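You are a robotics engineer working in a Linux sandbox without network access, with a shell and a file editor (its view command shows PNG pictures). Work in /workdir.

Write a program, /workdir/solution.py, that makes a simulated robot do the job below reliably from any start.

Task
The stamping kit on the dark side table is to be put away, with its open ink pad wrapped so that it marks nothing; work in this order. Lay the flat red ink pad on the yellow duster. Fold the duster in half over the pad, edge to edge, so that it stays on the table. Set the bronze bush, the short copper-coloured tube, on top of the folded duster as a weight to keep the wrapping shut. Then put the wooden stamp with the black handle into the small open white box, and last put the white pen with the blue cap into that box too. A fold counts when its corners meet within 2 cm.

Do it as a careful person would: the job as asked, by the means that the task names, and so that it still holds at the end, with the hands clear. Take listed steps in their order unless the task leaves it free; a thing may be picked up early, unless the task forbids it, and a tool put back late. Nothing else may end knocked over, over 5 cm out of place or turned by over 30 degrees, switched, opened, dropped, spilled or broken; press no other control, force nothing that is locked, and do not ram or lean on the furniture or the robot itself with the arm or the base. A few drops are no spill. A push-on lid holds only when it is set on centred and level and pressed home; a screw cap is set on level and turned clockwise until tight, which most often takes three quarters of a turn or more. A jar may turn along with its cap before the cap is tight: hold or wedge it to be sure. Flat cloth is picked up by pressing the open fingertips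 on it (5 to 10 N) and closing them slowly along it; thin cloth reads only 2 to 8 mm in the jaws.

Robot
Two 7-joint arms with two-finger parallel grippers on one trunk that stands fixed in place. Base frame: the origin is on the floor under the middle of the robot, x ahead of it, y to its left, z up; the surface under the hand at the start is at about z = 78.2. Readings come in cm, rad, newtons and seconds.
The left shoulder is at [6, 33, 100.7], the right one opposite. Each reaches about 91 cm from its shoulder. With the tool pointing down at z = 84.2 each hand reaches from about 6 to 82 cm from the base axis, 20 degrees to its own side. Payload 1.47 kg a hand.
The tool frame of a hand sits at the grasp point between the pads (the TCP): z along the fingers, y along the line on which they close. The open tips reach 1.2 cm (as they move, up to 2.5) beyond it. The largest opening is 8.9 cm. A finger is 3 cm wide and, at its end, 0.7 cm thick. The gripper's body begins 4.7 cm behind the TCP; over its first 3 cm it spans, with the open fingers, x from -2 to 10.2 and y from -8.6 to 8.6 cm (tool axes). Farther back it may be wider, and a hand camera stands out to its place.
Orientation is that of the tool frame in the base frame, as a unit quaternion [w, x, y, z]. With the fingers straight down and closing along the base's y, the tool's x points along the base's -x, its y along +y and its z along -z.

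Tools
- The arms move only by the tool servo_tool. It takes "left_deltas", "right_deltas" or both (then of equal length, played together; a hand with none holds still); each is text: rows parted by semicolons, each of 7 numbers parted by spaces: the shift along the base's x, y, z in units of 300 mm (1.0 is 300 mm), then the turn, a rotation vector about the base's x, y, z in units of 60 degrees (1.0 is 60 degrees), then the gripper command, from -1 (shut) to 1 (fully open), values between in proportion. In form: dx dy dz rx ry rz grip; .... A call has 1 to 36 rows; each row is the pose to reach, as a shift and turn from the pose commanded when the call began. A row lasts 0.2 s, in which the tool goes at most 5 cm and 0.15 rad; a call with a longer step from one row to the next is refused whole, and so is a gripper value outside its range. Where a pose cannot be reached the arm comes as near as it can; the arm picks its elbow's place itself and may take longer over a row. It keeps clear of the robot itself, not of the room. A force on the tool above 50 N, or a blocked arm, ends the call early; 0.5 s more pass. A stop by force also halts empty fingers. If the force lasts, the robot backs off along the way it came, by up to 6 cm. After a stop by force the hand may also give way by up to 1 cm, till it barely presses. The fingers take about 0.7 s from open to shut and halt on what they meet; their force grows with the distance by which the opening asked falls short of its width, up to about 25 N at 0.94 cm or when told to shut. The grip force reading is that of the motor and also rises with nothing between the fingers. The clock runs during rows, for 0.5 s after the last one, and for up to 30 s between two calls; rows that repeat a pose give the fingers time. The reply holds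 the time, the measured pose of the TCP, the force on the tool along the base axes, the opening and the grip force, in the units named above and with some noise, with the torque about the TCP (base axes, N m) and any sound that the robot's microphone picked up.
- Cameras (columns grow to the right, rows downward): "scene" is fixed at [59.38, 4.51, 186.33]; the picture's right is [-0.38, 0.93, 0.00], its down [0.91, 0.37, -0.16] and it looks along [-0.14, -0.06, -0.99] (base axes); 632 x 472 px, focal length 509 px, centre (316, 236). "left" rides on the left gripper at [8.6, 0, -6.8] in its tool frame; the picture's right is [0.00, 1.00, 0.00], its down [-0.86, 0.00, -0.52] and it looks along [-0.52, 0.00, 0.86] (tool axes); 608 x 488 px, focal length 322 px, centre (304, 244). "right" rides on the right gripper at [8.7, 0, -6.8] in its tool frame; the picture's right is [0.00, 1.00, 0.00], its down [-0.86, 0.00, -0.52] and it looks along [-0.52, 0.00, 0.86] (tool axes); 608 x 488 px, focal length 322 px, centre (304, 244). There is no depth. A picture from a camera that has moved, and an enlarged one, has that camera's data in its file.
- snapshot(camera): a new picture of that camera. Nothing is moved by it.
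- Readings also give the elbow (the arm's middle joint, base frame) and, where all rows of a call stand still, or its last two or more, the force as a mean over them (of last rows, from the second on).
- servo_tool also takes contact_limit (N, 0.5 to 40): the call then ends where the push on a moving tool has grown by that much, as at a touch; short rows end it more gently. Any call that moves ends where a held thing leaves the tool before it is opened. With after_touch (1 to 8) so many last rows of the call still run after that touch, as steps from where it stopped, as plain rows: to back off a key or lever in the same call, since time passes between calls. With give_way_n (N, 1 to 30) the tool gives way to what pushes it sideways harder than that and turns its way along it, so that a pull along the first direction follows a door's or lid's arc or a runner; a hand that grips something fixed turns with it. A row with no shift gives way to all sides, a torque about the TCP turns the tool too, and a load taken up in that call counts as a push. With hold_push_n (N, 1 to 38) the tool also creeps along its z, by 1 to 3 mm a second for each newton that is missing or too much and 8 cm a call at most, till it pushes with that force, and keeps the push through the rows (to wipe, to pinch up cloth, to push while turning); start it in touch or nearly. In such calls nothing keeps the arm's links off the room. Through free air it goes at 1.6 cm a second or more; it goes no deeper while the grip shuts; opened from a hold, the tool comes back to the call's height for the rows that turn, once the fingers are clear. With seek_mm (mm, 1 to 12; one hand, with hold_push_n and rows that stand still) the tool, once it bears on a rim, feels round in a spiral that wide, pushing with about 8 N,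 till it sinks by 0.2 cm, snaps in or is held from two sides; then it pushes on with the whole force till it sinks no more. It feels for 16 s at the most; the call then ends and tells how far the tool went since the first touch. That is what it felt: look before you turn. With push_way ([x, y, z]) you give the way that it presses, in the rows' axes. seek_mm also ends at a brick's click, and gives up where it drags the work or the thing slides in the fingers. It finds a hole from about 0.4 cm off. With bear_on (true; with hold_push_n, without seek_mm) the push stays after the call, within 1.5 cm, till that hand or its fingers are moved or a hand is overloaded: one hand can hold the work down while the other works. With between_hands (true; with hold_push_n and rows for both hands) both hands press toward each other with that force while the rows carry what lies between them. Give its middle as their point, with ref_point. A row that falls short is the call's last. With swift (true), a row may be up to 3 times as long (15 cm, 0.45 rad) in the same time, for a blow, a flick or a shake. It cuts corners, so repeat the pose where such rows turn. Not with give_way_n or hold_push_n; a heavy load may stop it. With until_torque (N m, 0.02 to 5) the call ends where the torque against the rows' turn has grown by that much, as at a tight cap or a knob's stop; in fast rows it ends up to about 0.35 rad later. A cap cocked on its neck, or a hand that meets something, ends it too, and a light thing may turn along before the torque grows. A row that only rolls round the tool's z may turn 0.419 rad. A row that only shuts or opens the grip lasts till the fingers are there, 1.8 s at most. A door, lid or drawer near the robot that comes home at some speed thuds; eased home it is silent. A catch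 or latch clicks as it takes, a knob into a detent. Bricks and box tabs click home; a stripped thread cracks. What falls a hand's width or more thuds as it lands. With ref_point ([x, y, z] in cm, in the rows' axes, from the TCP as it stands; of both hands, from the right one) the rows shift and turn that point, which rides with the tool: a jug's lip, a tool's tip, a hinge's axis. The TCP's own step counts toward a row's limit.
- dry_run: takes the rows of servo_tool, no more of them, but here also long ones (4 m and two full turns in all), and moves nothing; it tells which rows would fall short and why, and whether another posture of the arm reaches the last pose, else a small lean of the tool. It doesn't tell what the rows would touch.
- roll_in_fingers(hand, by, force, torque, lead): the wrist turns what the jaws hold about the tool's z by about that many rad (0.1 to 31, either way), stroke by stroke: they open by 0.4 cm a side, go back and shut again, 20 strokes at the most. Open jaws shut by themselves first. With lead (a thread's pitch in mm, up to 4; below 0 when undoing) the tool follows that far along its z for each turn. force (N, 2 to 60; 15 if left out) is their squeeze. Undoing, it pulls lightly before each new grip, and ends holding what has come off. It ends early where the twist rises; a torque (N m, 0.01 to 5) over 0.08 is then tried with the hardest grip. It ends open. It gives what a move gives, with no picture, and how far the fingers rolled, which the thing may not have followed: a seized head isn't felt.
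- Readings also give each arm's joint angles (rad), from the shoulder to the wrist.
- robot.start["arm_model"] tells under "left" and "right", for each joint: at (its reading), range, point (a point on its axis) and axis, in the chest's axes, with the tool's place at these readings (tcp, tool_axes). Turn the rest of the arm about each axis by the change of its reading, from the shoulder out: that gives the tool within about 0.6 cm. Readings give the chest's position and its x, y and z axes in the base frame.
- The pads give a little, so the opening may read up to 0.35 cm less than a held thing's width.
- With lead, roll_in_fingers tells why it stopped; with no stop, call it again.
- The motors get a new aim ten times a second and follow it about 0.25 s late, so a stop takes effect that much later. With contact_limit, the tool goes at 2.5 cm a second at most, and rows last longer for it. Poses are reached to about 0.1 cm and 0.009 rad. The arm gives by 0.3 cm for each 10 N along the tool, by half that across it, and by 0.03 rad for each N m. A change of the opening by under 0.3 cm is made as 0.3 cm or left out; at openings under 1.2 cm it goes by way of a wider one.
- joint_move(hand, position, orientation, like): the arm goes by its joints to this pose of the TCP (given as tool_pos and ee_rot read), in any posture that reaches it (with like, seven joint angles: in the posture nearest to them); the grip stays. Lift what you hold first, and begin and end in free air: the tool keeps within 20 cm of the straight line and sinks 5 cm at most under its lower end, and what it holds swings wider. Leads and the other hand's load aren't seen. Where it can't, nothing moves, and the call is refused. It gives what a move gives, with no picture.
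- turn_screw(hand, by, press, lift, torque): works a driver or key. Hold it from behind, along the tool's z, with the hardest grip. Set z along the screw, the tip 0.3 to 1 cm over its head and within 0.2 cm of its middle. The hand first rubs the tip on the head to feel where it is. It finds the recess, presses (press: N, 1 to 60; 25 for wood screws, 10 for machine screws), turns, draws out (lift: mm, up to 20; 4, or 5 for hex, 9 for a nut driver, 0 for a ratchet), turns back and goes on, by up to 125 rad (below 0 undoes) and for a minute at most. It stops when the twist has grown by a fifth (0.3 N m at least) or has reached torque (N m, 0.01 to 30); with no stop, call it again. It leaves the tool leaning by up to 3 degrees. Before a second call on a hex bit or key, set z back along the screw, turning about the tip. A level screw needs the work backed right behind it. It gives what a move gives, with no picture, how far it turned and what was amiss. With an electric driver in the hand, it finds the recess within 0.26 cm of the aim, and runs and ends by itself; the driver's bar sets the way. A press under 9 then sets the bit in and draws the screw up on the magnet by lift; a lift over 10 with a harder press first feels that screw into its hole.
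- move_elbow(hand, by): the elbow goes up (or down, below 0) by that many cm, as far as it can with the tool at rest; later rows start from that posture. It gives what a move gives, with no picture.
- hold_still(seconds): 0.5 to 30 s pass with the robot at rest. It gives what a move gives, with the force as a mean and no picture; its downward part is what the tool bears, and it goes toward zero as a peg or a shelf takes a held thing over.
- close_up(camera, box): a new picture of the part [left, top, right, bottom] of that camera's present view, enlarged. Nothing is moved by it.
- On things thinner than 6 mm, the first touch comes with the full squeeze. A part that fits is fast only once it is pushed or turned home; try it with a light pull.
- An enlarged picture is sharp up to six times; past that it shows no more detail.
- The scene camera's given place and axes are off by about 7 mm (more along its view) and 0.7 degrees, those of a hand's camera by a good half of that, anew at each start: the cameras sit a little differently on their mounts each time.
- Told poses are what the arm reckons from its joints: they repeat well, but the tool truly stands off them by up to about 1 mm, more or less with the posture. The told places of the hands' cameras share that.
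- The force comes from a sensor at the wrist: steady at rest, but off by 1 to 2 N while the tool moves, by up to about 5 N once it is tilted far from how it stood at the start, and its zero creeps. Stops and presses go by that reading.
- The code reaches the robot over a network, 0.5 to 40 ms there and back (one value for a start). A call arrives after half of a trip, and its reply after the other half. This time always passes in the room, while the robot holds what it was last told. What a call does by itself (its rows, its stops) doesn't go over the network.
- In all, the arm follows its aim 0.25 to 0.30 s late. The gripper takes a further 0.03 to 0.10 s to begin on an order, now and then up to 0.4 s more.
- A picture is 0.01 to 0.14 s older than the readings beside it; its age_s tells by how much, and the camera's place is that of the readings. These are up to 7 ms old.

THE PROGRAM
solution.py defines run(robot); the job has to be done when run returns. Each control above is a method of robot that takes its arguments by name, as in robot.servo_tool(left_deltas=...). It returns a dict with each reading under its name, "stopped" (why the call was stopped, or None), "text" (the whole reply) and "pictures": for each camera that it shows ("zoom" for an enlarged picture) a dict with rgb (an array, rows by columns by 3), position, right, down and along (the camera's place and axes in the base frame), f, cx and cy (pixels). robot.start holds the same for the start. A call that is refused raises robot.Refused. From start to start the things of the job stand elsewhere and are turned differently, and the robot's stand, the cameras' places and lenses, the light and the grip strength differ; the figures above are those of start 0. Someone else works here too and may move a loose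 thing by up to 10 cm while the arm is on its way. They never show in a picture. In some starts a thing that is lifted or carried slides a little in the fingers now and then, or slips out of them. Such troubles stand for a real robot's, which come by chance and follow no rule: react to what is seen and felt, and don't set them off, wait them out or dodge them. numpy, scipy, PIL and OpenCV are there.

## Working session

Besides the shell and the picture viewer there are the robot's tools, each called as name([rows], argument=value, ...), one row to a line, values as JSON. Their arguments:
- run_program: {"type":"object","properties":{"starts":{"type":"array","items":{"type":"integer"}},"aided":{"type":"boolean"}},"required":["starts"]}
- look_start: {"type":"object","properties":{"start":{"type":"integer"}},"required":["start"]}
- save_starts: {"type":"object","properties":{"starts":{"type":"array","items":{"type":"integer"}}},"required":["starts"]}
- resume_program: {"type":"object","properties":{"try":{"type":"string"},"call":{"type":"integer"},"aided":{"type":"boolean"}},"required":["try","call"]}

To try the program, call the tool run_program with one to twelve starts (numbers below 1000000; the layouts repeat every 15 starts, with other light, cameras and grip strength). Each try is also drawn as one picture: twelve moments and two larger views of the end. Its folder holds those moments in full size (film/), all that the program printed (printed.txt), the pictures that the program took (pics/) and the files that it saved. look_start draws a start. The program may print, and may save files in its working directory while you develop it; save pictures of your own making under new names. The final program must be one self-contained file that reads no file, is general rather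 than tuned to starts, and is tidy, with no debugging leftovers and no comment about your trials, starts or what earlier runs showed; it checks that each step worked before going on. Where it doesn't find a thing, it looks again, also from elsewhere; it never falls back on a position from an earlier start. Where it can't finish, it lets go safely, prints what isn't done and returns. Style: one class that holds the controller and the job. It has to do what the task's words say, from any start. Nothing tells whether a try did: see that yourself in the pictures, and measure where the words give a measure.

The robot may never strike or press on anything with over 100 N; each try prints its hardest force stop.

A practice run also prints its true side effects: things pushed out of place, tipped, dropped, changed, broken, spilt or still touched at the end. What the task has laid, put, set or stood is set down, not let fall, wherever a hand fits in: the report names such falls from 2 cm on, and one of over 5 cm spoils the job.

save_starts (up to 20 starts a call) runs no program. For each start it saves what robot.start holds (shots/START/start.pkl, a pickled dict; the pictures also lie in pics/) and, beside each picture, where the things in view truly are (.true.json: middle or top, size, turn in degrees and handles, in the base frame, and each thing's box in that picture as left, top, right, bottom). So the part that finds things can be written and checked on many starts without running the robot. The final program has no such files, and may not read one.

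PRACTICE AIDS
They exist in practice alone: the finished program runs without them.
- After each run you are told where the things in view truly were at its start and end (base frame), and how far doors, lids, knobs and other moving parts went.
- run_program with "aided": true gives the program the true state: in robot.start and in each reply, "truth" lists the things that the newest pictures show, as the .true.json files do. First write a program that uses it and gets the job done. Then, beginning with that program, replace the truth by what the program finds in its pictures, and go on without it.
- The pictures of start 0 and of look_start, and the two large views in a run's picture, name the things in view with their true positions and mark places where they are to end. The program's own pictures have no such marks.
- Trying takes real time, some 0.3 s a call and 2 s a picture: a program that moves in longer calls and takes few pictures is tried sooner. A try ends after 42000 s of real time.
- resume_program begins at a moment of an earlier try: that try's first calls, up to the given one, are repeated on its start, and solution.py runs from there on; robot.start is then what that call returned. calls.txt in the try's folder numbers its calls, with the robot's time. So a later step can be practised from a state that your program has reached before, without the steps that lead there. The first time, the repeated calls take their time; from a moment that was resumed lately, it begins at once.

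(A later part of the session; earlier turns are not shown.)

```bash
cd /workdir && cat src/c_see.py src/d_find.py
```

```text
    # ------------------------------------------------------------------------------- cameras

    def view_of(self, camera, picture):
        """A picture with its camera's place, corrected for how the camera sits on its mount."""
        mount = self.mounts[camera]
        axes = np.array([picture["right"], picture["down"], picture["along"]], float).T
        return SimpleNamespace(
            camera=camera, picture=picture, rgb=picture["rgb"], focal=picture["f"],
            centre=np.array([picture["cx"], picture["cy"]]) - 0.5,
            eye=np.array(picture["position"]) + axes @ mount[:3],
            axes=axes @ turn(*mount[3:])[:3, :3])

    @staticmethod
    def pixels(view, points):
        rays = (points - view.eye) @ view.axes
        return view.centre + view.focal * rays[..., :2] / np.maximum(rays[..., 2:], 0.3)

    @staticmethod
    def seen_at(view, points, height):
        """Where the lines of sight to points cross a height."""
        rays = points - view.eye
        return view.eye + rays * (height - view.eye[2]) / rays[..., 2:]

    def on_top(self, view, pixels):
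        """The points of the table's top that pixels show."""
        rays = np.c_[(pixels - view.centre) / view.focal, np.ones(len(pixels))] @ view.axes.T
        return self.seen_at(view, view.eye + rays, self.top)

    @staticmethod
    def grid(middle, half, step):
        """Points on a level plane round a middle; rows go along x and columns along y."""
        rows, columns = (np.arange(-n, n + 1) * step
                         for n in np.ceil(np.broadcast_to(half, 2) / step))
        x, y = np.meshgrid(rows, columns, indexing="ij")
        return middle + np.dstack([x, y, np.zeros_like(x)])

    def sample(self, view, image, grid, step):
        """The image as it would look from straight above, were all of it in the grid's plane."""
        blur = max(0.3, 0.4 * step * view.focal / (view.eye[2] - grid[0, 0, 2]))
        image = cv2.GaussianBlur(image.astype(np.float32), (0, 0), blur)
        return cv2.remap(image, self.pixels(view, grid).astype(np.float32), None, cv2.INTER_LINEAR)

    def hide(self, view, frame, parts):
        """Marks the pixels that convex parts in a frame cover as not clear."""
        for points in parts:
            outline = self.pixels(view, out_of(frame, points)).astype(np.int32)
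            cv2.fillConvexPoly(view.clear, cv2.convexHull(outline), 0)

    def prepare(self, view):
        """Adds to a view which pixels the hands leave clear, and how bright the table is."""
        view.clear = np.ones(view.rgb.shape[:2], np.uint8)
        for hand in HANDS:
            blocks = self.corners(self.hand_blocks(self.opening(hand)))
            if view.camera == "scene":
                self.hide(view, self.tool(hand), blocks)
            elif view.camera == hand:
                finger = blocks[:len(FINGER_SHAPE)].clip([-np.inf, self.opening(hand) / 2, -np.inf])
                self.hide(view, self.tool(hand), [*finger, *finger * [1, -1, 1]])
        red, green, _ = view.rgb[::4, ::4].reshape(-1, 3).T + 4.0
        brown = (green < 0.82 * red) & (green > 0.6 * red) & (red < 140)
        view.brightness = np.median(red[brown]) if brown.any() else np.median(red)
        return view

    def look(self, camera):
        return self.prepare(
            self.view_of(camera, self.robot.snapshot(camera=camera)["pictures"][camera]))

    def look_closely(self, points):
        """The part of the scene camera's view that holds these points, enlarged."""
        scene = self.view_of("scene", self.robot.start["pictures"]["scene"])
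        size = np.array(scene.rgb.shape[1::-1])
        pixels = np.clip(self.pixels(scene, points), 0, size)
        extent = size * np.clip(np.max((np.ptp(pixels, axis=0) + 16) / size), 0.17, 1)
        low = np.clip((pixels.min(0) + pixels.max(0) - extent) / 2, 0, size - extent)
        reply = self.robot.close_up(camera="scene", box=[int(v) for v in (*low, *(low + extent))])
        return self.prepare(self.view_of("scene", reply["pictures"]["zoom"]))

    # --------------------------------------------------------------------------- calibration

    def speckle_pairs(self, views, search):
        """For each two views, the pixels at which both show the same speckles of the table."""
        step, patch = 0.2, 10
        grid = self.grid([52, -5, self.top], [38, 50], step)
        square = np.ones((2 * patch + 1,) * 2, np.uint8)
        speckles, bare = [], []
        for view in views:
            image = self.sample(view, np.log(view.rgb[..., 0] + 20.0), grid, step)
            ground = cv2.medianBlur((image * 40).astype(np.uint8), 11).astype(np.float32) / 40
            darkest, lightest = cv2.erode(ground, square), cv2.dilate(ground, square)
            speckles.append(np.clip(image - ground, -0.2, 0.8))
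            bare.append((lightest - darkest < 0.45) & (darkest > 2) & (ground < np.log(170)))
        pairs, reach = [], patch + int(search / step)
        for a, b in combinations(range(len(views)), 2):
            both = np.pad((bare[a] & bare[b])[reach:-reach, reach:-reach], reach)
            spots = cv2.goodFeaturesToTrack(speckles[a], 40, 0.05, 12, mask=both.astype(np.uint8))
            found = []
            for j, i in [] if spots is None else spots.reshape(-1, 2).astype(int):
                match = cv2.matchTemplate(
                    speckles[b][i - reach:i + reach + 1, j - reach:j + reach + 1],
                    speckles[a][i - patch:i + patch + 1, j - patch:j + patch + 1],
                    cv2.TM_CCOEFF_NORMED)
                match = cv2.resize(match, None, fx=5, fy=5, interpolation=cv2.INTER_LANCZOS4)
                if match.max() > 0.7:
                    off = np.array(np.unravel_index(match.argmax(), match.shape)) - len(match) // 2
                    found.append([grid[i, j], grid[i, j] + [*(off * step / 5), 0]])
            if len(found) > 3:
                here, there = np.swapaxes(found, 0, 1)
                pairs.append((a, b, self.pixels(views[a], here), self.pixels(views[b], there)))
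        return pairs

    def calibrate(self, shots, search, felt_top=None):
        """Fits the cameras' mounts and the table's height so that all shots agree."""
        def views_with(values):
            self.top = values[0] if felt_top is None else felt_top
            self.mounts = dict(zip(CAMERAS, values[1:].reshape(3, 6)))
            return [self.view_of(*shot) for shot in shots]

        def misfit(values):
            views = views_with(values)
            gaps = [self.on_top(views[a], here) - self.on_top(views[b], there)
                    for a, b, here, there in pairs]
            return np.concatenate([gap[:, :2].ravel() / 0.1 for gap in gaps]
                                  + [(values - expected) / spread])

        expected = np.r_[self.top, np.zeros(18)]
        spread = np.r_[2.0, np.tile([0.3] * 3 + [0.006] * 3, 3)]
        guess = np.concatenate([[self.top], *self.mounts.values()])
        pairs = self.speckle_pairs(views_with(guess), search)
        views_with(least_squares(misfit, guess, loss="soft_l1", x_scale=spread).x)

    def measure_table(self, view):
        """Fits a rectangle to the dark brown top, and gives a bare spot in easy reach."""
        step = 0.5
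        grid = self.grid([55, 0, self.top], [50, 75], step)
        colour = cv2.medianBlur(self.sample(view, view.rgb, grid, step).astype(np.uint8), 5) + 4.0
        red, green, blue = np.moveaxis(colour, 2, 0)
        brown = ((green < 0.83 * red) & (green > 0.55 * red) & (red < 1.5 * view.brightness)
                 & (blue / green > green / red - 0.03))
        brown = cv2.morphologyEx(brown.astype(np.uint8), cv2.MORPH_OPEN, np.ones((5, 5), np.uint8))
        points = grid[self.largest(cv2.dilate(brown, np.ones((5, 5), np.uint8))) & (brown > 0)]
        if len(points) * step ** 2 < 1000:
            raise RuntimeError("the table is not in view")
        fits = [(turn(z=yaw), np.percentile(into(turn(z=yaw), points), [1, 99], axis=0))
                for yaw in np.radians(np.arange(-30, 30, 0.5))]
        axes, (low, high) = min(fits, key=lambda fit: np.prod(np.ptp(fit[1], axis=0)[:2]))
        self.table = axes @ shift(*(low + high) / 2)
        self.table_half = (high - low)[:2] / 2 + step
        room = cv2.distanceTransform(brown, cv2.DIST_L2, 3)
        handy = self.on_table(grid, 5) & (np.linalg.norm(grid[..., :2] - [42, 0], axis=2) < 19)
        return grid[handy][room[handy].argmax()]

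    def on_table(self, points, margin=0.0):
        return np.all(np.abs(into(self.table, points)[..., :2]) < self.table_half - margin, -1)

    # ------------------------------------------------------------------------ finding things

    @staticmethod
    def largest(mask):
        count, labels, stats, _ = cv2.connectedComponentsWithStats(mask.astype(np.uint8))
        return labels == (1 + np.argmax(stats[1:, cv2.CC_STAT_AREA]) if count > 1 else -1)

    @staticmethod
    def coloured(colour, rgb, brightness):
        """Which pixels have the colour of the duster, the ink or the paper."""
        red, green, blue = np.moveaxis(rgb + 4.0, 2, 0)
        deep, pale = (blue < 0.6 * green) & (green > 0.71 * red), green - blue > 42 + red - green
        return {
            "yellow": (deep | pale) & (red > 1.1 * brightness),
            "red": (green < 0.52 * red) & (blue > 0.76 * green),
            "white": (red > 1.4 * brightness) & (blue > 0.7 * green) & (green > 0.8 * red),
        }[colour]

    @staticmethod
    def edges(image):
        """The edges' directions, as the cosine and sine of twice their angle; 0 where even."""
        image = cv2.GaussianBlur(image, (0, 0), 0.7)
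        down, across = (np.atleast_3d(cv2.Sobel(image, -1, *order)) for order in ((0, 1), (1, 0)))
        field = np.dstack([(down ** 2 - across ** 2).sum(2), (2 * down * across).sum(2)])
        return field / (np.linalg.norm(field, axis=2, keepdims=True) + 0.25)

    @staticmethod
    def points_of(name):
        return np.vstack([points for points, _ in THINGS[name].parts])

    def template(self, view, parts, frame, anchor, step, size):
        """Which part of a thing, counted from 1, would show in each cell of a grid."""
        labels = np.zeros((2 * size + 1,) * 2, np.uint8)
        back_to_front = 1 if into(frame, view.eye)[2] > 2 else -1
        for label, (points, _) in list(enumerate(parts, 1))[::back_to_front]:
            flat = self.seen_at(view, out_of(frame, points), anchor[2])
            outline = np.round(16 * ((flat - anchor)[:, 1::-1] / step + size)).astype(np.int32)
            cv2.fillConvexPoly(labels, cv2.convexHull(outline), label, shift=4)
        return labels

    @staticmethod
    def weighed(image, weights):
        """The image's weighted mean under each placing of the weights."""
        weights = weights / max(np.linalg.norm(np.atleast_3d(weights), axis=2).sum(), 1)
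        return cv2.matchTemplate(np.float32(image), np.float32(weights), cv2.TM_CCORR)

    def contrast(self, seen, inside, weights, least):
        """How clearly an area stands out from the band round it, from -1 to 1, at each placing."""
        image = seen.colour @ np.float32(weights)
        band = cv2.dilate(np.uint8(inside), None, iterations=round(0.6 / seen.step)) - inside
        shown, sums, squares = np.array([[self.weighed(seen.clear * image ** power, area)
                                          for area in (inside, band)] for power in range(3)])
        means, mean_squares = [sums, squares] / np.maximum(shown, 0.01)
        rise = (means[0] - means[1]) * (shown.min(0) > 0.2)
        variance = np.abs(mean_squares - means ** 2).sum(0)
        return np.clip(5 * (rise - least), -1, rise / np.sqrt(rise ** 2 + 2 * variance + 0.01))

    def agreement(self, seen, parts, labels):
        """How well a template fits at each placing, half by its edges and half by its contrasts."""
        outline = self.edges(np.float32(labels))
        shown = self.weighed(seen.clear, np.linalg.norm(outline, axis=2))
        contrasts = [self.contrast(seen, labels == label, *look)
                     for label, (_, look) in enumerate(parts, 1)
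                     if look and np.sum(labels == label) * seen.step ** 2 > 2]
        fit = self.weighed(seen.edges, outline) + shown * np.mean(contrasts or [0], axis=0)
        return fit / np.maximum(2 * shown, 1.2)

    def features(self, view, grid, step, inside_box):
        """The colours and edges that a view shows on a grid, and which cells are in clear sight."""
        colour = np.log((self.sample(view, view.rgb, grid, step) + 15) / 80)
        clear = cv2.erode(self.sample(view, view.clear, grid, step), None, iterations=2)
        if inside_box:
            clear *= self.in_box(self.seen_at(view, grid, self.top + BOX_HEIGHT))
        return SimpleNamespace(colour=colour, clear=clear, step=step,
                               edges=self.edges(colour) * clear[..., None])

    def match(self, view, name, frame, span, step, turns, count=1):
        """The best (score, frame) pairs among level shifts and turns of a thing's frame."""
        parts, anchor = THINGS[name].parts, out_of(frame, [0, 0, THINGS[name].level])
        if self.shows_only_knob(name, frame):
            parts, anchor = parts[-1:], out_of(frame, KNOB.mean(0))
        offsets = out_of(frame, np.vstack([points for points, _ in parts])) - anchor
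        sight = anchor - view.eye
        radius = (np.linalg.norm(offsets[:, :2], axis=1).max() + 1
                  + np.abs(offsets[:, 2]).max() * min(1.0, np.linalg.norm(sight[:2] / sight[2])))
        size = int(radius / step) + 1
        grid = self.grid(anchor, np.add(span, size * step), step)
        seen = self.features(view, grid, step, self.boxed(name, frame))
        frames = [turn(z=angle) @ shift(*-anchor) @ frame for angle in turns]
        templates = (self.template(view, parts, shift(*anchor) @ turned, anchor, step, size)
                     for turned in frames)
        scores = np.array([self.agreement(seen, parts, labels) for labels in templates])
        spots, found = grid[size:-size, size:-size], []
        best = np.where(self.could_lie_at(name, frame, spots), scores.max(0), -1)
        for _ in range(count):
            i, j = np.unravel_index(best.argmax(), best.shape)
            found.append((best[i, j], shift(*spots[i, j]) @ frames[scores[:, i, j].argmax()]))
            best[np.linalg.norm(spots - spots[i, j], axis=2) < 2] = -1
        return found

    def could_lie_at(self, name, frame, spots):
        """To which spots a thing could be shifted from a frame, and still rest on the same."""
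        over_box = self.in_box(spots) & (name != "box")
        possible = self.on_table(spots) & (over_box == self.on_box(name, frame))
        if name == "stamp":     # the bush's hole would pass for its knob
            possible &= np.linalg.norm(spots - self.places["bush"][:3, 3], axis=2) > 4
        return possible

    def shows_only_knob(self, name, frame):
        """Where the stamp stands in the box, its wood fades into the shade."""
        return name == "stamp" and upright(frame) and self.boxed(name, frame)

    def turn_step(self, name):
        return 0.8 / np.linalg.norm(self.points_of(name)[:, :2], axis=1).max()

    def refine(self, view, name, frame):
        """The (score, frame) of a thing that lies near a frame."""
        looks_round = name == "bush" or self.shows_only_knob(name, frame)
        for span, step, spread in ((1.6, 0.2, 1.0), (0.4, 0.08, 0.33)):
            turns = [0] if looks_round else np.linspace(-spread, spread, 5) * self.turn_step(name)
            score, frame = self.match(view, name, frame, span, step, turns)[0]
        return score, frame

    def search(self, view, name, middle, span):
        """The (score, frame) of a thing anywhere round a middle, or in the box or on its rim."""
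        thing, found = THINGS[name], []
        areas = [(middle, span, 0)]
        if name in FOR_THE_BOX:
            areas += [(self.places["box"][:3, 3], 13, height) for height in (BOX_FLOOR, BOX_HEIGHT)]
        for (middle, span, height), attitude in product(areas, (np.eye(4), *thing.falls)):
            fallen = not upright(attitude)
            turns = np.arange(0, 2 * np.pi if fallen else thing.period + 0.01, self.turn_step(name))
            frame = self.settled(name, shift(*middle) @ attitude, height)
            for _, rough in self.match(view, name, frame, span, 0.3, turns, 1 if height else 3):
                rough = self.settled(name, rough, height or self.floor_under(name, rough))
                _, rough = self.match(view, name, rough, 2.5, 0.3, turns)[0]
                score, exact = self.refine(view, name, rough)
                found.append((score - 0.03 * fallen, exact))
        return max(found, key=lambda fit: fit[0])

    def in_box(self, points):
        """Which of the points lie over the box's floor."""
        if "box" not in self.places:
            return np.zeros(np.shape(points)[:-1], bool)
        return np.all(np.abs(into(self.places["box"], points)[..., :2]) < BOX_INSIDE, -1)

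    def foot_height(self, name, frame):
        return out_of(frame, self.points_of(name))[:, 2].min() - self.top

    def on_box(self, name, frame):
        """Whether a thing rests on the box's floor or rim."""
        middle = out_of(frame, self.points_of(name).mean(0))
        return bool(name != "box" and self.in_box(middle) and self.foot_height(name, frame) > 0.2)

    def boxed(self, name, frame):
        return self.on_box(name, frame) and self.foot_height(name, frame) < 0.65 * BOX_HEIGHT

    def floor_under(self, name, frame):
        """How far above the table a thing would rest at a frame."""
        if name == "box":
            return 0.0
        if self.in_box(frame[:3, 3]):
            return BOX_FLOOR
        along, across, _ = np.abs(into(self.duster.frame, frame[:3, 3]))
        if along > self.duster.depths.mean() / 2 or across > self.duster.widths.mean() / 2:
            return 0.0
        return WRAPPED_HEIGHT if self.doubled() and across < 5 else CLOTH

    def settled(self, name, frame, height):
        """A thing's frame, lowered or raised till its foot is that far above the table."""
        return shift(z=height - self.foot_height(name, frame)) @ frame

    def find(self, view, name, area=None):
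        """Tells whether the view shows a thing at its last place, or in an area (middle, span)."""
        if name == "duster":
            return self.find_duster(view)
        last = self.places.get(name)
        score, frame = (-1, None) if last is None else self.refine(view, name, last)
        stayed = score > GOOD_MATCH and self.displacement(name, last, frame) < 1
        if score < SURE_MATCH or not stayed:
            other_score, other = self.search(view, name, *area or (last[:3, 3], 13))
            if other_score > max(score + 0.03, SURE_MATCH if self.load else NEW_MATCH):
                score, frame = other_score, other
        if score > NEW_MATCH:
            self.places[name] = frame if last is None else self.aligned(name, frame, last)
        return stayed or score > NEW_MATCH

    @staticmethod
    def aligned(name, frame, like):
        """Of the frames in which a thing looks the same as in this one, the nearest to another."""
        angle, period = heading(like[:3, 0] @ frame[:3, :3]), THINGS[name].period
        return frame @ turn(z=period * round(angle / period) if period else angle)

    def displacement(self, name, one, other):
        """How far apart a thing's points are in two frames, seen from above."""
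        points = self.points_of(name)
        return np.linalg.norm((out_of(one, points) - out_of(other, points))[:, :2], axis=1).max()

    def patch_of(self, view, colour, step):
        """The table's points in the largest patch of a colour, and whether all its rim shows."""
        grid = self.grid(self.table[:3, 3], self.table_half + 8, step)
        rgb = self.sample(view, view.rgb, grid, step)
        square = np.ones((3, 3), np.uint8)
        mask = self.coloured(colour, rgb, view.brightness) & self.on_table(grid)
        patch = self.largest(cv2.morphologyEx(mask.astype(np.uint8), cv2.MORPH_OPEN, square))
        around = cv2.dilate(patch.astype(np.uint8), square, iterations=2) > 0
        return grid[patch], np.all(self.sample(view, view.clear, grid, step)[around] > 0.5)

    def find_duster(self, view):
        """Measures the duster's outline; its frame's x points away from the robot."""
        step = 0.12
        points, whole = self.patch_of(view, "yellow", step)
        if not whole or len(points) * step ** 2 < 80:
            return False
        angle = cv2.minAreaRect(points[:, :2].astype(np.float32))[2]
        axes = turn(z=np.radians((angle + 45) % 90 - 45))
        corners = np.array([[self.corner_of(points, axes, end, hand) for end in (FAR, NEAR)]
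                            for hand in HANDS])
        across = (corners[0] - corners[1]).mean(0)
        self.duster = SimpleNamespace(
            frame=shift(*corners.mean((0, 1))) @ turn(z=heading(across) - np.pi / 2),
            corners=corners, points=points[::11],
            depths=np.linalg.norm(corners[:, 0] - corners[:, 1], axis=1),
            widths=np.linalg.norm(corners[0] - corners[1], axis=1))
        return True

    @staticmethod
    def corner_of(points, frame, end, hand):
        return points[np.argmax(into(frame, points) @ [end, SIDE[hand], 0])]

    def look_down_on(self, spot):
        """A hand's view of a spot on the table, from nearly straight above."""
        hand = "left" if into(self.table, spot)[1] > 5 else "right"
        out = (spot - SHOULDER[hand])[:2]
        x, y = SHOULDER[hand][:2] + unit(out) * np.clip(np.linalg.norm(out) - 4, 30, 70)
        pose = np.r_[x, y, self.top + LOOKOUT, heading(out) + SIDE[hand] * np.pi, 0.35 * unit(out)]
        self.travel({hand: self.off_the_walls(pose)}, WIDE_OPEN)
        return self.look(hand)

    def likely_spots(self, view, name):
        """Where to look for a thing that a view doesn't show well, the likeliest spot first."""
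        yellow, _ = self.patch_of(view, "yellow", 0.8)
        if name == "duster" and len(yellow):
            yield yellow.mean(0)
        yield from (self.places[known][:3, 3] for known in (name, "box") if known in self.places)
        yield from (out_of(self.table, [x, y, 0]) for y in (0, -24, 24) for x in (-12, 12))

    def second_opinion(self, view, name, area):
        """Tells whether a hand's camera bears out the best match in a view, poor though it is."""
        _, hunch = self.search(view, name, *area)
        score, frame = self.refine(self.look_down_on(hunch[:3, 3]), name, hunch)
        agreed = score > GOOD_MATCH and self.displacement(name, hunch, frame) < 1.5
        if agreed:
            self.places[name] = frame
        return agreed

    def locate(self, view, name):
        """Finds a thing in a view of the whole table, or else with the hands' cameras."""
        everywhere = self.table[:3, 3], self.table_half + 8
        if not (self.find(view, name, everywhere)
                or name in THINGS and self.second_opinion(view, name, everywhere)
                or any(self.find(self.look_down_on(spot), name, (spot, 18))
                       for spot in self.likely_spots(view, name))):
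            raise RuntimeError(f"the {name} is nowhere to be seen")

    def look_at_table(self):
        return self.look_closely(out_of(self.table, block(*2 * self.table_half, 0, 0)))

    def survey(self):
        """With both hands parked, finds where everything is now."""
        self.travel({})
        view = self.look_at_table()
        self.paper, _ = self.patch_of(view, "white", 0.8)
        self.locate(view, "duster")
        for name in self.in_sight():
            self.locate(view, name)
        ink = out_of(self.places["pad"], self.grid([0, 0, THINGS["pad"].level], [4.4, 2.9], 0.2))
        colours = self.sample(view, view.rgb, ink, 0.2)
        self.ink_shows = self.coloured("red", colours, view.brightness).mean() > 0.2

    def in_sight(self):
        covered = self.doubled() and "pad" in self.places
        return ("box", "bush", "stamp", "pen") + (() if covered else ("pad",))

    def get_bearings(self):
        """Calibrates the cameras against each other, and feels for the table's height."""
        shots = [(camera, self.robot.start["pictures"][camera]) for camera in CAMERAS]
        for x, y, height, yaw in ((36, 17, 22, 1.05), (42, 15, 14, 2.6)):
            self.move({hand: [np.array([x, y * side, self.top + height, yaw * side, 0, 0])]
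                       for hand, side in SIDE.items()}, opening=WIDE_OPEN)
            shots += [(hand, self.look(hand).picture) for hand in HANDS]
        self.move({hand: [PARKED[hand]] for hand in HANDS})
        shots.append(("scene", self.look("scene").picture))
        self.calibrate(shots, 3.6)
        spot = self.measure_table(self.prepare(self.view_of(*shots[-1])))
        hand = "left" if spot[1] > 0 else "right"
        pose = self.pose_of(hand, shift(*spot) @ turn(z=SIDE[hand] * np.pi / 2) @ FINGERS_DOWN)
        self.travel({hand: self.hover(pose)}, 2.0)
        tips = tip_length(self.opening(hand))
        too_soon = self.feel(hand, raised(pose, tips + 1.2))
        if too_soon or not self.feel(hand, raised(pose, tips - 1.5)):
            raise RuntimeError("the table's top is not where it is seen")
        self.calibrate(shots, 1.0, felt_top=self.pose(hand)[2] - tips)
        self.measure_table(self.prepare(self.view_of(*shots[-1])))
```

```bash
cd /workdir && cat src/e_plan.py
```

```text
    # ------------------------------------------------------------------------------ planning

    @staticmethod
    def hand_blocks(opening):
        """Blocks (ranges of x, y and z in the tool frame) round the jaws, then round the rest."""
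        tips, inner, knuckles = tip_length(opening), opening / 2, 6.4 + opening / 4
        jaws = [[(-half, half), (-inner - thick, inner + thick), (-7, tips - up)]
                for half, thick, up in FINGER_SHAPE]
        return np.array(jaws + [[(-2, 2), (-knuckles, knuckles), (-10, -4.35)],
                                [(0, 10.2), (-1.8, 1.8), (-14, -4.7)],
                                [(-2.6, 2.6), (-5.5, 5.5), (-15, -7.1)],
                                [(-4, 4), (-3.5, 3.5), (-28, -7.1)]])

    @staticmethod
    def corners(blocks):
        return blocks[:, [0, 1, 2], list(product((0, 1), repeat=3))]

    def lowest(self, frame, blocks):
        return out_of(frame, self.corners(blocks))[..., 2].min()

    def body_of(self, name):
        return out_of(self.places[name], self.points_of(name))

    def skyline(self, names):
        """These things' highest points and a few below, which a hand from above can't pass."""
        points = np.vstack([self.body_of(name) for name in names])
        points = points[np.argsort(-points[:, 2])]
        tops = points[np.unique(np.round(points[:, :2] / 0.4), axis=0, return_index=True)[1]]
        columns = np.vstack([tops - [0, 0, depth] for depth in (0, 3, 6)])
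        return columns[columns[:, 2] > self.top]

    def others(self, name):
        return [other for other in self.places if other != name]

    @staticmethod
    def clearance(frame, blocks, points):
        """The least distance from the blocks in a frame to the points, if it is under 3."""
        local = into(frame, points)
        near = np.all((local > blocks[..., 0].min(0) - 3) & (local < blocks[..., 1].max(0) + 3), 1)
        local = local[near, None]
        outside = np.maximum(np.maximum(blocks[..., 0] - local, local - blocks[..., 1]), 0)
        return np.sqrt((outside ** 2).sum(2).min(initial=9))

    @staticmethod
    def gap(points, others):
        """The least level distance between two sets of points."""
        return cKDTree(others[:, :2]).query(points[:, :2])[0].min(initial=np.inf)

    def strain(self, hand, pose):
        """How awkward a pose is for the arm; infinite if it is out of reach."""
        wrist = self.frame_of(pose) @ shift(z=-WRIST_BEHIND)
        shoulder = into(wrist, SHOULDER[hand])
        span = np.hypot(shoulder[2], np.linalg.norm(shoulder[:2]) - WRIST_ASIDE)
        apart = np.linalg.norm([pose[:2], wrist[:2, 3]] - PARKED[OTHER[hand]][:2], axis=1).min()
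        reach_left = min(span - WRIST_RANGE[0], WRIST_RANGE[1] - span, apart - ARMS_APART)
        out = heading(pose[:3] - SHOULDER[hand])
        roll_left = np.pi - abs(SIDE[hand] * (pose[3] - out) - np.pi)
        lean = np.linalg.norm(pose[4:])
        spare = min(reach_left, 10 * (roll_left - ROLL_MARGIN), 10 * (MOST_LEAN - lean))
        if spare < (0 if self.load else 0.5):       # a plan leaves room for small corrections
            return np.inf
        leaning = lean * (8 - 4 * np.cos(heading(pose[4:]) - out) + max(0, 4 - spare))
        from_counter = self.table_half[1] + into(self.table, wrist[:3, 3])[1]
        failures = sum(np.linalg.norm((pose - failed) * [1, 1, 0, 8, 8, 8]) < 1
                       for failed in self.shunned)
        return (leaning + max(0, 0.7 - roll_left) + 0.6 * max(0, FOREARM_ROOM - from_counter)
                + 3 * failures)

    def wall_room(self, pose, blocks):
        """How far the hand is from the wall behind the table and the counter on its right."""
        x, y, z = into(self.table, out_of(self.frame_of(pose), self.corners(blocks))).T
        return min(self.table_half[0] - np.max(x + WALL_FITTINGS * (z > 12)),
                   self.table_half[1] + y.min())

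    def cost(self, hand, pose, opening, obstacles, rise, bound=np.inf):
        """How bad it is to come down on a pose from that far above; infinite if it can't be."""
        strain = max(self.strain(hand, pose), self.strain(hand, raised(pose, rise)))
        if strain >= bound:
            return np.inf
        frame, blocks = self.frame_of(pose), self.hand_blocks(opening)
        walls = min(self.wall_room(pose, blocks), self.wall_room(raised(pose, rise), blocks))
        things = self.clearance(frame, blocks, obstacles)
        if min(walls, things) < 0.15 or self.lowest(frame, blocks) < self.top:
            return np.inf
        return strain + 0.8 / things + max(0, 1 - walls / 3)

    def approaches(self, name, hold, hand):
        """The hand's attitudes, as turns from fingers down, in which its jaws close on a hold."""
        place = self.places[name]
        spindle = place[:3, 0 if name == "pen" else 2]
        standing = spindle[2] > 0.7
        if hold.axis is not None:
            closing, count = place[:3, hold.axis], 2 * (abs(place[2, hold.axis]) < 0.2)
        elif standing:
            closing, count = place[:3, 1], 12
        else:
            closing, count = np.cross([0, 0, 1], spindle), 2
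        out = heading(place[:3, 3] - SHOULDER[hand])
        for yaw in heading(closing) + np.pi / 2 + np.linspace(0, 2 * np.pi, count, endpoint=False):
            for lean in (0, -0.15, 0.15, -0.3, 0.3, -0.5, 0.5, -TIPPING_LEAN, TIPPING_LEAN):
                yield turn(z=yaw) @ turn(y=lean)
            if standing and name == "stamp":    # a knob can be taken from any side
                for lean in (0.15, 0.3):
                    yield turn(lean * np.sin(out), -lean * np.cos(out)) @ turn(z=yaw)

    def grasps(self, name, hand):
        """The (penalty, hold, tool frame) of each way to grip a thing where it lies."""
        heights = self.body_of(name)[:, 2]
        for hold in THINGS[name].holds:
            point = out_of(self.places[name], hold.point)
            if heights.max() > point[2] + JAW_DEPTH:
                continue
            for attitude in self.approaches(name, hold, hand):
                frame = (shift(*point) @ attitude @ FINGERS_DOWN
                         @ shift(z=hold.depth - tip_length(hold.width)))
                tips = self.lowest(frame, self.hand_blocks(hold.width)[:1])
                lift = max(0, heights.min() + 0.17 - tips)
                penalty = 0.4 * abs(hold.point[0]) + 14 * (1 - attitude[2, 2])
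                yield penalty, hold, shift(z=lift) @ frame

    def best_target(self, load, targets, bound=np.inf):
        """The cost and the hand's pose for the best of the (penalty, frame) targets of a load."""
        obstacles, best = self.skyline(self.others(load.name)), (bound, None)
        for penalty, target in sorted(targets, key=lambda option: option[0]):
            if penalty >= best[0]:
                break
            pose = self.pose_of(load.hand, target @ np.linalg.inv(load.grip))
            rise = CARRY_GAP + BOX_HEIGHT * self.in_box(target[:3, 3])
            cost = penalty + self.cost(load.hand, pose, load.hold.width + LET_GO, obstacles, rise,
                                       best[0] - penalty)
            if cost < best[0]:
                best = cost, pose
        return best

    def plan_grasp(self, name, targets, worst_grip=FIRM_GRIP):
        """The load that a thing best becomes on its way to one of the targets; or None."""
        obstacles, options = self.skyline(self.others(name)), []
        for hand in HANDS:
            for penalty, hold, frame in self.grasps(name, hand):
                pose = self.pose_of(hand, frame)
                crossing = max(0, -SIDE[hand] * pose[1]) / 20
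                cost = self.cost(hand, pose, hold.width + TAKE_HOLD, obstacles, HOVER - 2)
                load = SimpleNamespace(name=name, hand=hand, hold=hold, origin=pose,
                                       grip=np.linalg.inv(frame) @ self.places[name])
                if penalty <= worst_grip:
                    options.append((penalty + crossing + cost, load))
        least, best = np.inf, None
        for cost, load in sorted(options, key=lambda option: option[0]):
            if cost >= least:
                break
            more, pose = self.best_target(load, targets, least - cost)
            if pose is not None:
                least, best = cost + more, load
        return best

    def safest_route(self, end):
        """The load's route, bent so that a slip would most likely leave it on the bare table."""
        hand = self.load.hand
        things = np.vstack([self.skyline(self.others(self.load.name)), self.duster.points])
        things = cKDTree(things[:, :2])

        def risk(route):
            poses = self.in_steps(route, 2.0)
            return np.sum(1 + 3 * (things.query(poses[:, :2])[0] < 6)
                          + 6 * ~self.on_table(poses[:, :3], 5)
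                          + 50 * np.isinf([self.strain(hand, pose) for pose in poses]))

        start, first, last, end = straight = self.route(self.pose(hand), end)
        bends = [self.off_the_walls((first + last) / 2 + [x, y, 0, 0, 0, 0])
                 for x, y in product(range(-21, 22, 7), repeat=2)]
        return min([straight] + [[start, first, bend, last, end] for bend in bends], key=risk)

    def skimming(self, poses):
        """The poses at the least heights at which the load and its hand pass over all things."""
        cloth = self.duster.points[::9] + [0, 0, WRAPPED_HEIGHT * self.doubled()]
        obstacles = np.vstack([self.skyline(self.others(self.load.name)), cloth])
        blocks, poses = self.hand_blocks(self.load.hold.width), np.array(poses)
        for pose in poses:
            body = out_of(self.frame_of(pose) @ self.load.grip, self.points_of(self.load.name))
            below = cKDTree(body[:, :2]).query(obstacles[:, :2])[0] < 2.5
            lowest = min(body[:, 2].min(), self.lowest(self.frame_of(pose), blocks))
            pose[2] += obstacles[below, 2].max(initial=self.top) + CARRY_GAP - lowest
            while self.clearance(self.frame_of(pose), blocks, obstacles) < 1.5:
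                pose[2] += 0.5
        poses[:, 2] = maximum_filter1d(poses[:, 2], 3)
        return poses

    def free_spots(self, name, keep_off, like):
        """Targets on the bare table, clear of some points, the better the nearer to a frame."""
        resting = shift(-like[0, 3], -like[1, 3], -self.top) @ self.settled(name, like, 0)
        shape = self.points_of(name)[::3]
        trees = [(cKDTree(points[:, :2]), room) for points, room in (
            (self.skyline(self.others(name)), 3.5), (self.skyline(["box"]), 8.0),
            (self.paper, 1.5), (keep_off, 5.0))]
        spots = out_of(self.table, self.grid([0, 0, 0], self.table_half - 8, 3.0).reshape(-1, 3))
        targets = []
        for spot, yaw in product(spots, np.arange(-3, 5) * np.pi / 4):
            target = shift(*spot) @ turn(z=yaw) @ resting
            points = out_of(target, shape)
            if self.on_table(points, 3).all() and all(
                    tree.query(points[:, :2])[0].min() > room for tree, room in trees):
                way = np.linalg.norm((spot - like[:3, 3])[:2])
                targets.append((0.15 * way + 0.3 * abs(yaw), target))
        return targets

    def stopovers(self, name, goal):
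        """Free spots toward a goal; for a fallen thing, ones at which a hand can tip it up."""
        place, hold = self.places[name], THINGS[name].holds[0]
        spots = self.free_spots(name, self.duster.points, shift(*(goal - place)[:3, 3] / 2) @ place)
        obstacles = self.skyline(self.others(name))

        def tipping(spot, hand):
            frame = (shift(*out_of(spot, hold.point) + [0, 0, 1.5]) @ turn(z=heading(spot[:3, 2]))
                     @ turn(y=TIPPING_LEAN) @ FINGERS_DOWN)
            return self.cost(hand, self.pose_of(hand, frame), WIDE_OPEN, obstacles, HOVER - 2)

        return spots if upright(place) else [
            (penalty + min(tipping(spot, hand) for hand in HANDS), spot) for penalty, spot in spots]

    def standing_targets(self):
        """The fallen stamp's, tipped up by a right angle; if still aslant, it rocks upright."""
        place = self.places["stamp"]
        hinge = unit(np.cross(place[:3, 2], [0, 0, 1])) @ place[:3, :3]
        return self.free_spots("stamp", self.duster.points, place @ turn(*np.pi / 2 * hinge))

    def pad_targets(self):
        """On the duster's near half, with room at the fold for the cloth to rise over it."""
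        middle = self.duster.frame @ shift(-PAD_FROM_MIDDLE, 0, CLOTH)
        return [(0, middle @ turn(z=yaw)) for yaw in (np.pi / 2, -np.pi / 2)]

    def bush_targets(self):
        middle = self.duster.frame @ shift(0.3, 0, WRAPPED_HEIGHT)
        return [(0, middle @ turn(z=yaw)) for yaw in np.arange(12) * np.pi / 6]

    def stamp_targets(self):
        """Standing in the box's corners, and best out of the pen's way."""
        half = self.points_of("stamp")[:, :2].max(0)
        pen, later, targets = self.plan_grasp("pen", self.pen_targets()), copy(self), []
        for yaw, margin, *corner in product((0, np.pi / 2), (0.8, 1.6), (1, -1), (1, -1)):
            x, y = corner * (BOX_INSIDE - margin - (half[::-1] if yaw else half))
            spot = self.places["box"] @ shift(x, y, BOX_FLOOR) @ turn(z=yaw)
            later.places = {**self.places, "stamp": spot}
            hindrance = later.best_target(pen, later.pen_targets(), 11)[0] if pen else 0
            targets += [(hindrance + 3 * margin, spot @ turn(z=way)) for way in (0, np.pi)]
        return targets

    def pen_targets(self):
        """Lines across the box's floor past the stamp, with an end raised if the hand needs it."""
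        stamp, targets = self.skyline(["stamp"]), []
        shape = np.array([[(-PEN_HALF, PEN_HALF), (-0.5, 0.5), (0, 10)]])
        axis = shift(z=THINGS["pen"].level)
        attitudes = [turn(z=way) @ axis @ turn(x=roll) @ np.linalg.inv(axis)
                     for roll, way in product((0, 0.15, -0.15, 0.3, -0.3), (0, np.pi))]
        for yaw, y in product((0, 0.35, -0.35, 0.5, -0.5, 0.62, -0.62), np.arange(-4.2, 4.3, 0.7)):
            line = shift(0, y, BOX_FLOOR) @ turn(z=yaw)
            walls = np.min(BOX_INSIDE - np.abs(out_of(line, self.corners(shape))[..., :2]))
            for rise, slope in product((1.3, 1.8, 2.6, 3.4, 4.2), (0, 1, -1)):
                target = (self.places["box"] @ shift(z=rise - 0.1) @ line
                          @ turn(y=np.arcsin(slope * rise / PEN_HALF)))
                room = walls > 0.45 and min(walls, self.clearance(target, shape, stamp))
                if room > 0.45:
                    penalty = rise + 8 * (rise > 2) + (not slope) + 1.5 / room ** 2
                    targets += [(penalty, target @ attitude) for attitude in attitudes]
        return targets

    def along_fold(self, distance):
        """The change of a pose that takes it toward the duster's far edge."""
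        return np.r_[distance * self.duster.frame[:3, 0], 0, 0, 0]

    def fold_way(self, hand, far, near):
        """A hand's poses from its pinch at a far corner, over the pad, to the near corner."""
        away, left = self.duster.frame[:3, :2].T
        inward = -SIDE[hand] * PINCH_INSET * left + [0, 0, tip_length(0)]
        start = far - self.bite * away + inward + [0, 0, CLOTH]
        end = near + (self.bite - HEM) * away + inward + [0, 0, LANDING_HEIGHT]
        rise = np.array([0, 0, ARC * np.linalg.norm(end - start)])
        attitude = turn(*PINCH_LEAN * left) @ turn(z=heading(away) - np.pi / 2) @ FINGERS_DOWN
        spots = [start + (end - start) * (1 - np.cos(angle)) / 2 + rise * np.sin(angle)
                 for angle in np.linspace(0, np.pi, 25)]
        return np.array([self.pose_of(hand, shift(*spot) @ attitude) for spot in spots])

    def fold_sweep(self, by):
        """The (pose, blocks) of the hands in a fold of the shifted duster; None if out of reach."""
        sweep = []
        for hand, corners in zip(HANDS, self.duster.corners):
            way = self.fold_way(hand, *corners + by)
            pinch = way[0] + self.along_fold(PINCH_OPENING / 2)
            release = way[-1] - self.along_fold(RELEASE_OPENING / 2)
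            if self.strain(hand, raised(pinch, 2)) == np.inf:
                return None
            sweep += [(pinch, self.hand_blocks(PINCH_OPENING)),
                      (release, self.hand_blocks(RELEASE_OPENING))]
            sweep += [(pose, self.hand_blocks(0.5)) for pose in way[::3]]
        return sweep

    def plan_site(self):
        """Where the duster can be folded with the least ado: its shift, and what is in the way."""
        tops = {name: self.skyline([name]) for name in self.places}
        away = self.duster.frame[:3, 0]
        shifts = [self.duster.frame[:3, :2] @ step
                  for step in product(np.arange(-18, 4, 1.5), np.arange(-9, 10, 1.5))]
        best, least = None, np.inf
        for by in sorted(shifts, key=np.linalg.norm):
            length = np.linalg.norm(by)
            if length >= least:
                break
            spare = 1.2 if length else 0.05 if self.pad_laid() else 0.4
            sweep = self.fold_sweep(by + spare * away) and self.fold_sweep(by)
            if not sweep or min(self.wall_room(*stage) for stage in sweep) < spare - 0.5:
                continue
            cloth = np.vstack([self.duster.points + part * by for part in (0.3, 0.65, 1)])
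            in_way = [name for name, points in tops.items() if (length or name != "pad") and min(
                self.gap(points, cloth),
                *(self.clearance(self.frame_of(pose), blocks, points) for pose, blocks in sweep)
            ) < spare]
            hemmed_in = length and (self.gap(cloth, self.paper) < 0.6
                                    or not self.on_table(cloth, 2).all())
            ado = length + 6 * len(in_way)
            if "box" not in in_way and not hemmed_in and ado < least:
                best, least = SimpleNamespace(shift=by, in_way=in_way, cloth=cloth), ado
        if best is None:
            raise RuntimeError("there is no room to fold the duster")
        return best
```

```bash
cd /workdir && cat src/f_job.py
```

```text
    # ------------------------------------------------------------------------ handling things

    def holds_load(self, tolerance):
        return abs(self.opening(self.load.hand) - self.load.hold.width) < tolerance

    def pick_up(self, load):
        """Grips a thing, after making sure twice that it is still where it was seen."""
        name, hand, width = load.name, load.hand, load.hold.width
        self.travel({hand: self.hover(load.origin)}, width + TAKE_HOLD)
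        self.confirm_place(self.look(hand), name, 1.5)
        pose = load.origin = self.pose_of(hand, self.places[name] @ np.linalg.inv(load.grip))
        self.descend({hand: [self.hover(pose), raised(pose, 4)]})
        self.feel(hand, pose)
        self.confirm_pose(hand, pose)
        self.confirm_place(self.look(hand), name, 1.0)
        self.play({hand: [pose] * 4}, np.linspace(width + 0.6, max(0, width - 1.5), 4))
        grip = np.linalg.inv(self.tool(hand)) @ self.places[name]
        load.grip = shift(y=-out_of(grip, load.hold.point)[1]) @ grip     # the jaws centre it
        self.load = load
        if not self.holds_load(0.35):
            self.load = None
            raise RuntimeError(f"the fingers missed the {name}")

    def confirm_place(self, view, name, tolerance):
        """Doubts a place that a view doesn't bear out, unless it has been found there anew."""
        expected, doubted = self.places[name], self.doubted.get(name)
        if (self.find(view, name)
                and self.displacement(name, expected, self.places[name]) < tolerance):
            return
        if doubted is None or self.displacement(name, expected, doubted) > tolerance:
            self.doubted[name] = expected
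            raise RuntimeError(f"the {name} is no longer where it was")
        self.places[name] = expected

    def carry(self, pose):
        """Takes the load to just above a pose, keeping it low."""
        route = self.safest_route(pose)
        last_leg = self.in_steps(route[-2:], 2.0)
        way = self.skimming([route[0], *self.in_steps(route[:-1], 2.0), *last_leg])
        self.follow({self.load.hand: way}, len(last_leg), CAREFUL)

    def without_load(self, view):
        parts = [points for points, _ in THINGS[self.load.name].parts]
        self.hide(view, self.tool(self.load.hand) @ self.load.grip, parts)
        return view

    def look_around_load(self):
        """Updates the other things' places, and gives the names of those that were seen."""
        view = self.without_load(self.look_at_table())
        return [name for name in self.in_sight()
                if name != self.load.name and self.find(view, name)]

    def look_over_target(self):
        """Makes sure that the load is still held, and that the box is still under it."""
        if not self.holds_load(0.7):
            raise RuntimeError(f"the {self.load.name} has slipped")
        over_box = self.in_box((self.tool(self.load.hand) @ self.load.grip)[:3, 3])
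        seen = self.look_around_load()
        if over_box and not (self.find(self.without_load(self.look(self.load.hand)), "box")
                             or "box" in seen):
            raise RuntimeError("the box is no longer where it was")

    def aim(self, targets):
        """The hand's pose for the best of the targets, as the load is held now."""
        _, pose = self.best_target(self.load, targets)
        if pose is None:
            raise RuntimeError(f"the {self.load.name} can't be put down as it is held")
        return pose

    def put_down(self, targets):
        """Carries the load over the best target, looks at both again, and sets it down."""
        hand, name = self.load.hand, self.load.name
        self.look_around_load()
        self.carry(self.aim(targets()))
        for _ in range(3):
            self.look_over_target()
            before, held = self.pose(hand), self.tool(hand) @ self.load.grip
            pose = self.aim([(penalty + 0.5 * self.displacement(name, held, target), target)
                             for penalty, target in targets()])
            self.carry(pose)
            if np.linalg.norm((pose - before)[:2]) < 2.5:
                break
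        self.feel(hand, raised(pose, -0.25))
        held = self.tool(hand) @ self.load.grip
        if self.pose(hand)[2] > pose[2] + 1.6 and not (name == "pen" and self.boxed(name, held)):
            self.shunned.append(pose)
            raise RuntimeError(f"the {name} met something on its way down")
        self.places[name] = self.settled(name, held, self.floor_under(name, held))
        self.let_go()

    def let_go(self):
        hand, self.load = self.load.hand, None
        self.set_jaws(hand, min(WIDE_OPEN, self.opening(hand) + LET_GO))
        self.move({hand: [raised(self.pose(hand), 3), self.hover(self.pose(hand))]}, CAREFUL)

    def transfer(self, name, targets, worst_grip=FIRM_GRIP):
        """Puts a thing on one of its targets, or on the way there if no good grip will do."""
        options = targets()
        load = self.plan_grasp(name, options, worst_grip)
        if load is None and options:
            options = self.stopovers(name, options[0][1])
            load, targets = self.plan_grasp(name, options, np.inf), lambda: options
        if load is None:
            raise RuntimeError(f"no hand can get at the {name}")
        self.pick_up(load)
        self.put_down(targets)

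    def free_hands(self):
        """After a mishap: puts back what is still held, and lifts the opened hands clear."""
        if self.load and self.opening(self.load.hand) > self.asked_opening[self.load.hand] + 0.4:
            hand, origin = self.load.hand, self.load.origin
            try:
                self.carry(origin)
            except RuntimeError:
                origin = raised(self.pose(hand), origin[2] - self.pose(hand)[2])
            self.load = None
            self.feel(hand, origin)
        self.load = None
        for hand in HANDS:
            if self.pose(hand)[2] < self.top + HOVER - 1:
                self.set_jaws(hand, min(WIDE_OPEN, self.opening(hand) + LET_GO))
                self.move({hand: [self.hover(self.pose(hand))]}, CAREFUL)

    # -------------------------------------------------------------------- handling the duster

    def slide_duster(self, by):
        """Draws the duster along with two fingertips on its leading part."""
        spot = self.duster.frame[:3, 3] + unit(by) * (self.duster.depths.mean() / 2 - 2.5)
        obstacles, options = self.skyline(self.places), []
        for hand, yaw in product(HANDS, heading(by) + np.array([0, 0.4, -0.4, np.pi])):
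            frame = shift(*spot) @ turn(z=yaw) @ FINGERS_DOWN @ shift(z=-tip_length(7) - CLOTH)
            start = self.pose_of(hand, frame)
            options.append((sum(self.cost(hand, pose, 7, obstacles, HOVER - 2)
                                for pose in (start, start + np.r_[by, 0, 0, 0])), hand, start))
        cost, hand, start = min(options, key=lambda option: option[0])
        if cost == np.inf:
            raise RuntimeError("no hand can draw the duster nearer")
        self.travel({hand: self.hover(start)}, 7)
        self.descend({hand: [raised(start, 3.5)]})
        self.feel(hand, raised(start, -0.5))
        self.confirm_pose(hand, start)
        start = self.pose(hand)
        self.move({hand: [start] * 3 + [start + np.r_[by, 0, 0, 0]]}, 0.6, hold_push_n=4)
        self.move({hand: [raised(self.pose(hand), 3)]}, 1.0)

    def pinch_corners(self, pinches):
        """Presses the inner fingers on the cloth, and scoops its edge up with the outer ones."""
        outward = self.along_fold(PINCH_OPENING / 2)
        self.descend({hand: [self.hover(pose + outward), raised(pose + outward, 2)]
                      for hand, pose in pinches.items()})
        for hand, pose in pinches.items():
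            self.feel(hand, raised(pose + outward, -0.6))
            self.confirm_pose(hand, pose + outward)
        shut = np.r_[0, 0, np.linspace(0, 1, 7), 1, 1]
        self.play({hand: self.pose(hand) - np.outer(shut, outward) for hand in pinches},
                  PINCH_OPENING * (1 - shut), hold_push_n=6)

    def holds_cloth(self):
        return all(self.opening(hand) > 0.08 for hand in HANDS)

    def release_cloth(self, side):
        """Opens both hands toward one side only, away from the pad, and lifts them."""
        outward = self.along_fold(side * RELEASE_OPENING / 2)
        parts = np.array([0.6, 1, 1, 1])
        self.play({hand: self.pose(hand) + np.outer(parts, outward) for hand in HANDS},
                  RELEASE_OPENING * parts)
        self.move({hand: [raised(self.pose(hand), 4)] for hand in HANDS}, 1.0)

    def corners_seen(self, end, expected):
        """The duster's corners at one end, corrected by what the hands see of them."""
        corners = {}
        for hand, place in zip(HANDS, expected):
            view = self.look(hand)
            points, _ = self.patch_of(view, "yellow", 0.12)
            corner = self.corner_of(points, self.duster.frame, end, hand) if len(points) else np.inf
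            if np.linalg.norm(corner - place) < 1.5:
                corners[hand] = corner
        if not corners:
            raise RuntimeError("the duster is no longer where it was")
        self.confirm_place(view, "pad", 2)
        return [corners.get(hand, place) for hand, place in zip(HANDS, expected)]

    def fold_ways(self, far, near):
        return dict(zip(HANDS, map(self.fold_way, HANDS, far, near)))

    def fold_duster(self):
        """Takes both far corners over the pad and lays them on the near ones."""
        if self.duster.depths.min() < 0.85 * self.duster.widths.max():
            raise RuntimeError("the duster lies neither flat nor folded in half")
        far, near = self.duster.corners.swapaxes(0, 1)
        self.travel({hand: self.hover(way[5]) for hand, way in self.fold_ways(far, near).items()},
                    PINCH_OPENING)
        far = self.corners_seen(FAR, far)
        ways = self.fold_ways(far, near)
        self.pinch_corners({hand: way[0] for hand, way in ways.items()})
        if not self.holds_cloth():
            self.release_cloth(FAR)
            self.bite = min(self.bite + 0.25, PINCH_OPENING - 0.2)
            raise RuntimeError("the fingers missed the duster's edge")
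        try:
            self.play({hand: way[1:13] for hand, way in ways.items()})
            ways = self.fold_ways(far, self.corners_seen(NEAR, near))
            if not self.holds_cloth():
                raise RuntimeError("the duster slipped out of the fingers")
            self.play({hand: way[13:] for hand, way in ways.items()})
        except RuntimeError:
            row = np.linalg.norm(ways["left"] - self.pose("left"), axis=1).argmin()
            self.play({hand: way[row::-1] for hand, way in ways.items()})
            self.release_cloth(FAR)
            raise
        self.release_cloth(NEAR)

    # ------------------------------------------------------------------------------- the job

    def doubled(self):
        return self.duster.depths.max() < 0.6 * self.duster.widths.max()

    def pad_laid(self):
        pad = np.linalg.inv(self.duster.frame) @ self.places["pad"]
        return (abs(pad[0, 3] + PAD_FROM_MIDDLE) < 0.6 and abs(pad[1, 3]) < 1.5
                and abs(pad[0, 0]) < 0.1)

    def weighted(self):
        return np.linalg.norm((self.places["bush"] - self.duster.frame)[:2, 3]) < 2

    def wrapped(self):
        half = self.duster.widths.mean() / 2
        return (not self.ink_shows and self.duster.depths.max() < half + 0.5
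                and np.ptp(self.duster.widths) < 2.5)

    def goals_left(self):
        reached = [self.pad_laid() if not self.doubled() else True, self.wrapped(),
                   self.doubled() and self.weighted(),
                   *(self.boxed(name, self.places[name]) for name in FOR_THE_BOX)]
        return [goal for goal, done in zip(GOALS, reached) if not done]

    def next_step(self):
        """The title and the action of what is to be done now."""
        if not self.doubled():
            site = self.plan_site()
            if site.in_way:
                name = site.in_way[0]
                spots = partial(self.free_spots, name, site.cloth, self.places[name])
                return f"move the {name} aside", partial(self.transfer, name, spots)
            if site.shift.any():
                return "draw the duster clear", partial(self.slide_duster, site.shift)
        if "stamp" in self.undone[0] and not upright(self.places["stamp"]):
            return "stand the stamp up", partial(
                self.transfer, "stamp", self.standing_targets, np.inf)
        actions = (partial(self.transfer, "pad", self.pad_targets), self.fold_duster,
                   partial(self.transfer, "bush", self.bush_targets),
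                   partial(self.transfer, "stamp", self.stamp_targets),
                   partial(self.transfer, "pen", self.pen_targets))
        return self.undone[0], actions[GOALS.index(self.undone[0])]

    def run(self):
        """Looks, does the first thing that is still to be done, and looks again."""
        tries = Counter()
        while max(tries.values(), default=0) <= MOST_TRIES:
            title = "see what is to be done"
            try:
                self.free_hands()
                if self.duster is None:
                    self.get_bearings()
                self.survey()
                self.undone = self.goals_left()
                if not self.undone:
                    print("The job is done.")
                    return
                title, action = self.next_step()
                if tries[title] < MOST_TRIES:
                    action()
            except (RuntimeError, self.robot.Refused) as mishap:
                print(f"Trying to {title}: {mishap}")
            tries[title] += 1
        with suppress(RuntimeError, self.robot.Refused):
            self.free_hands()
        print("Not done:", "; ".join(self.undone))


def run(robot):
    StampKitJob(robot).run()
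```

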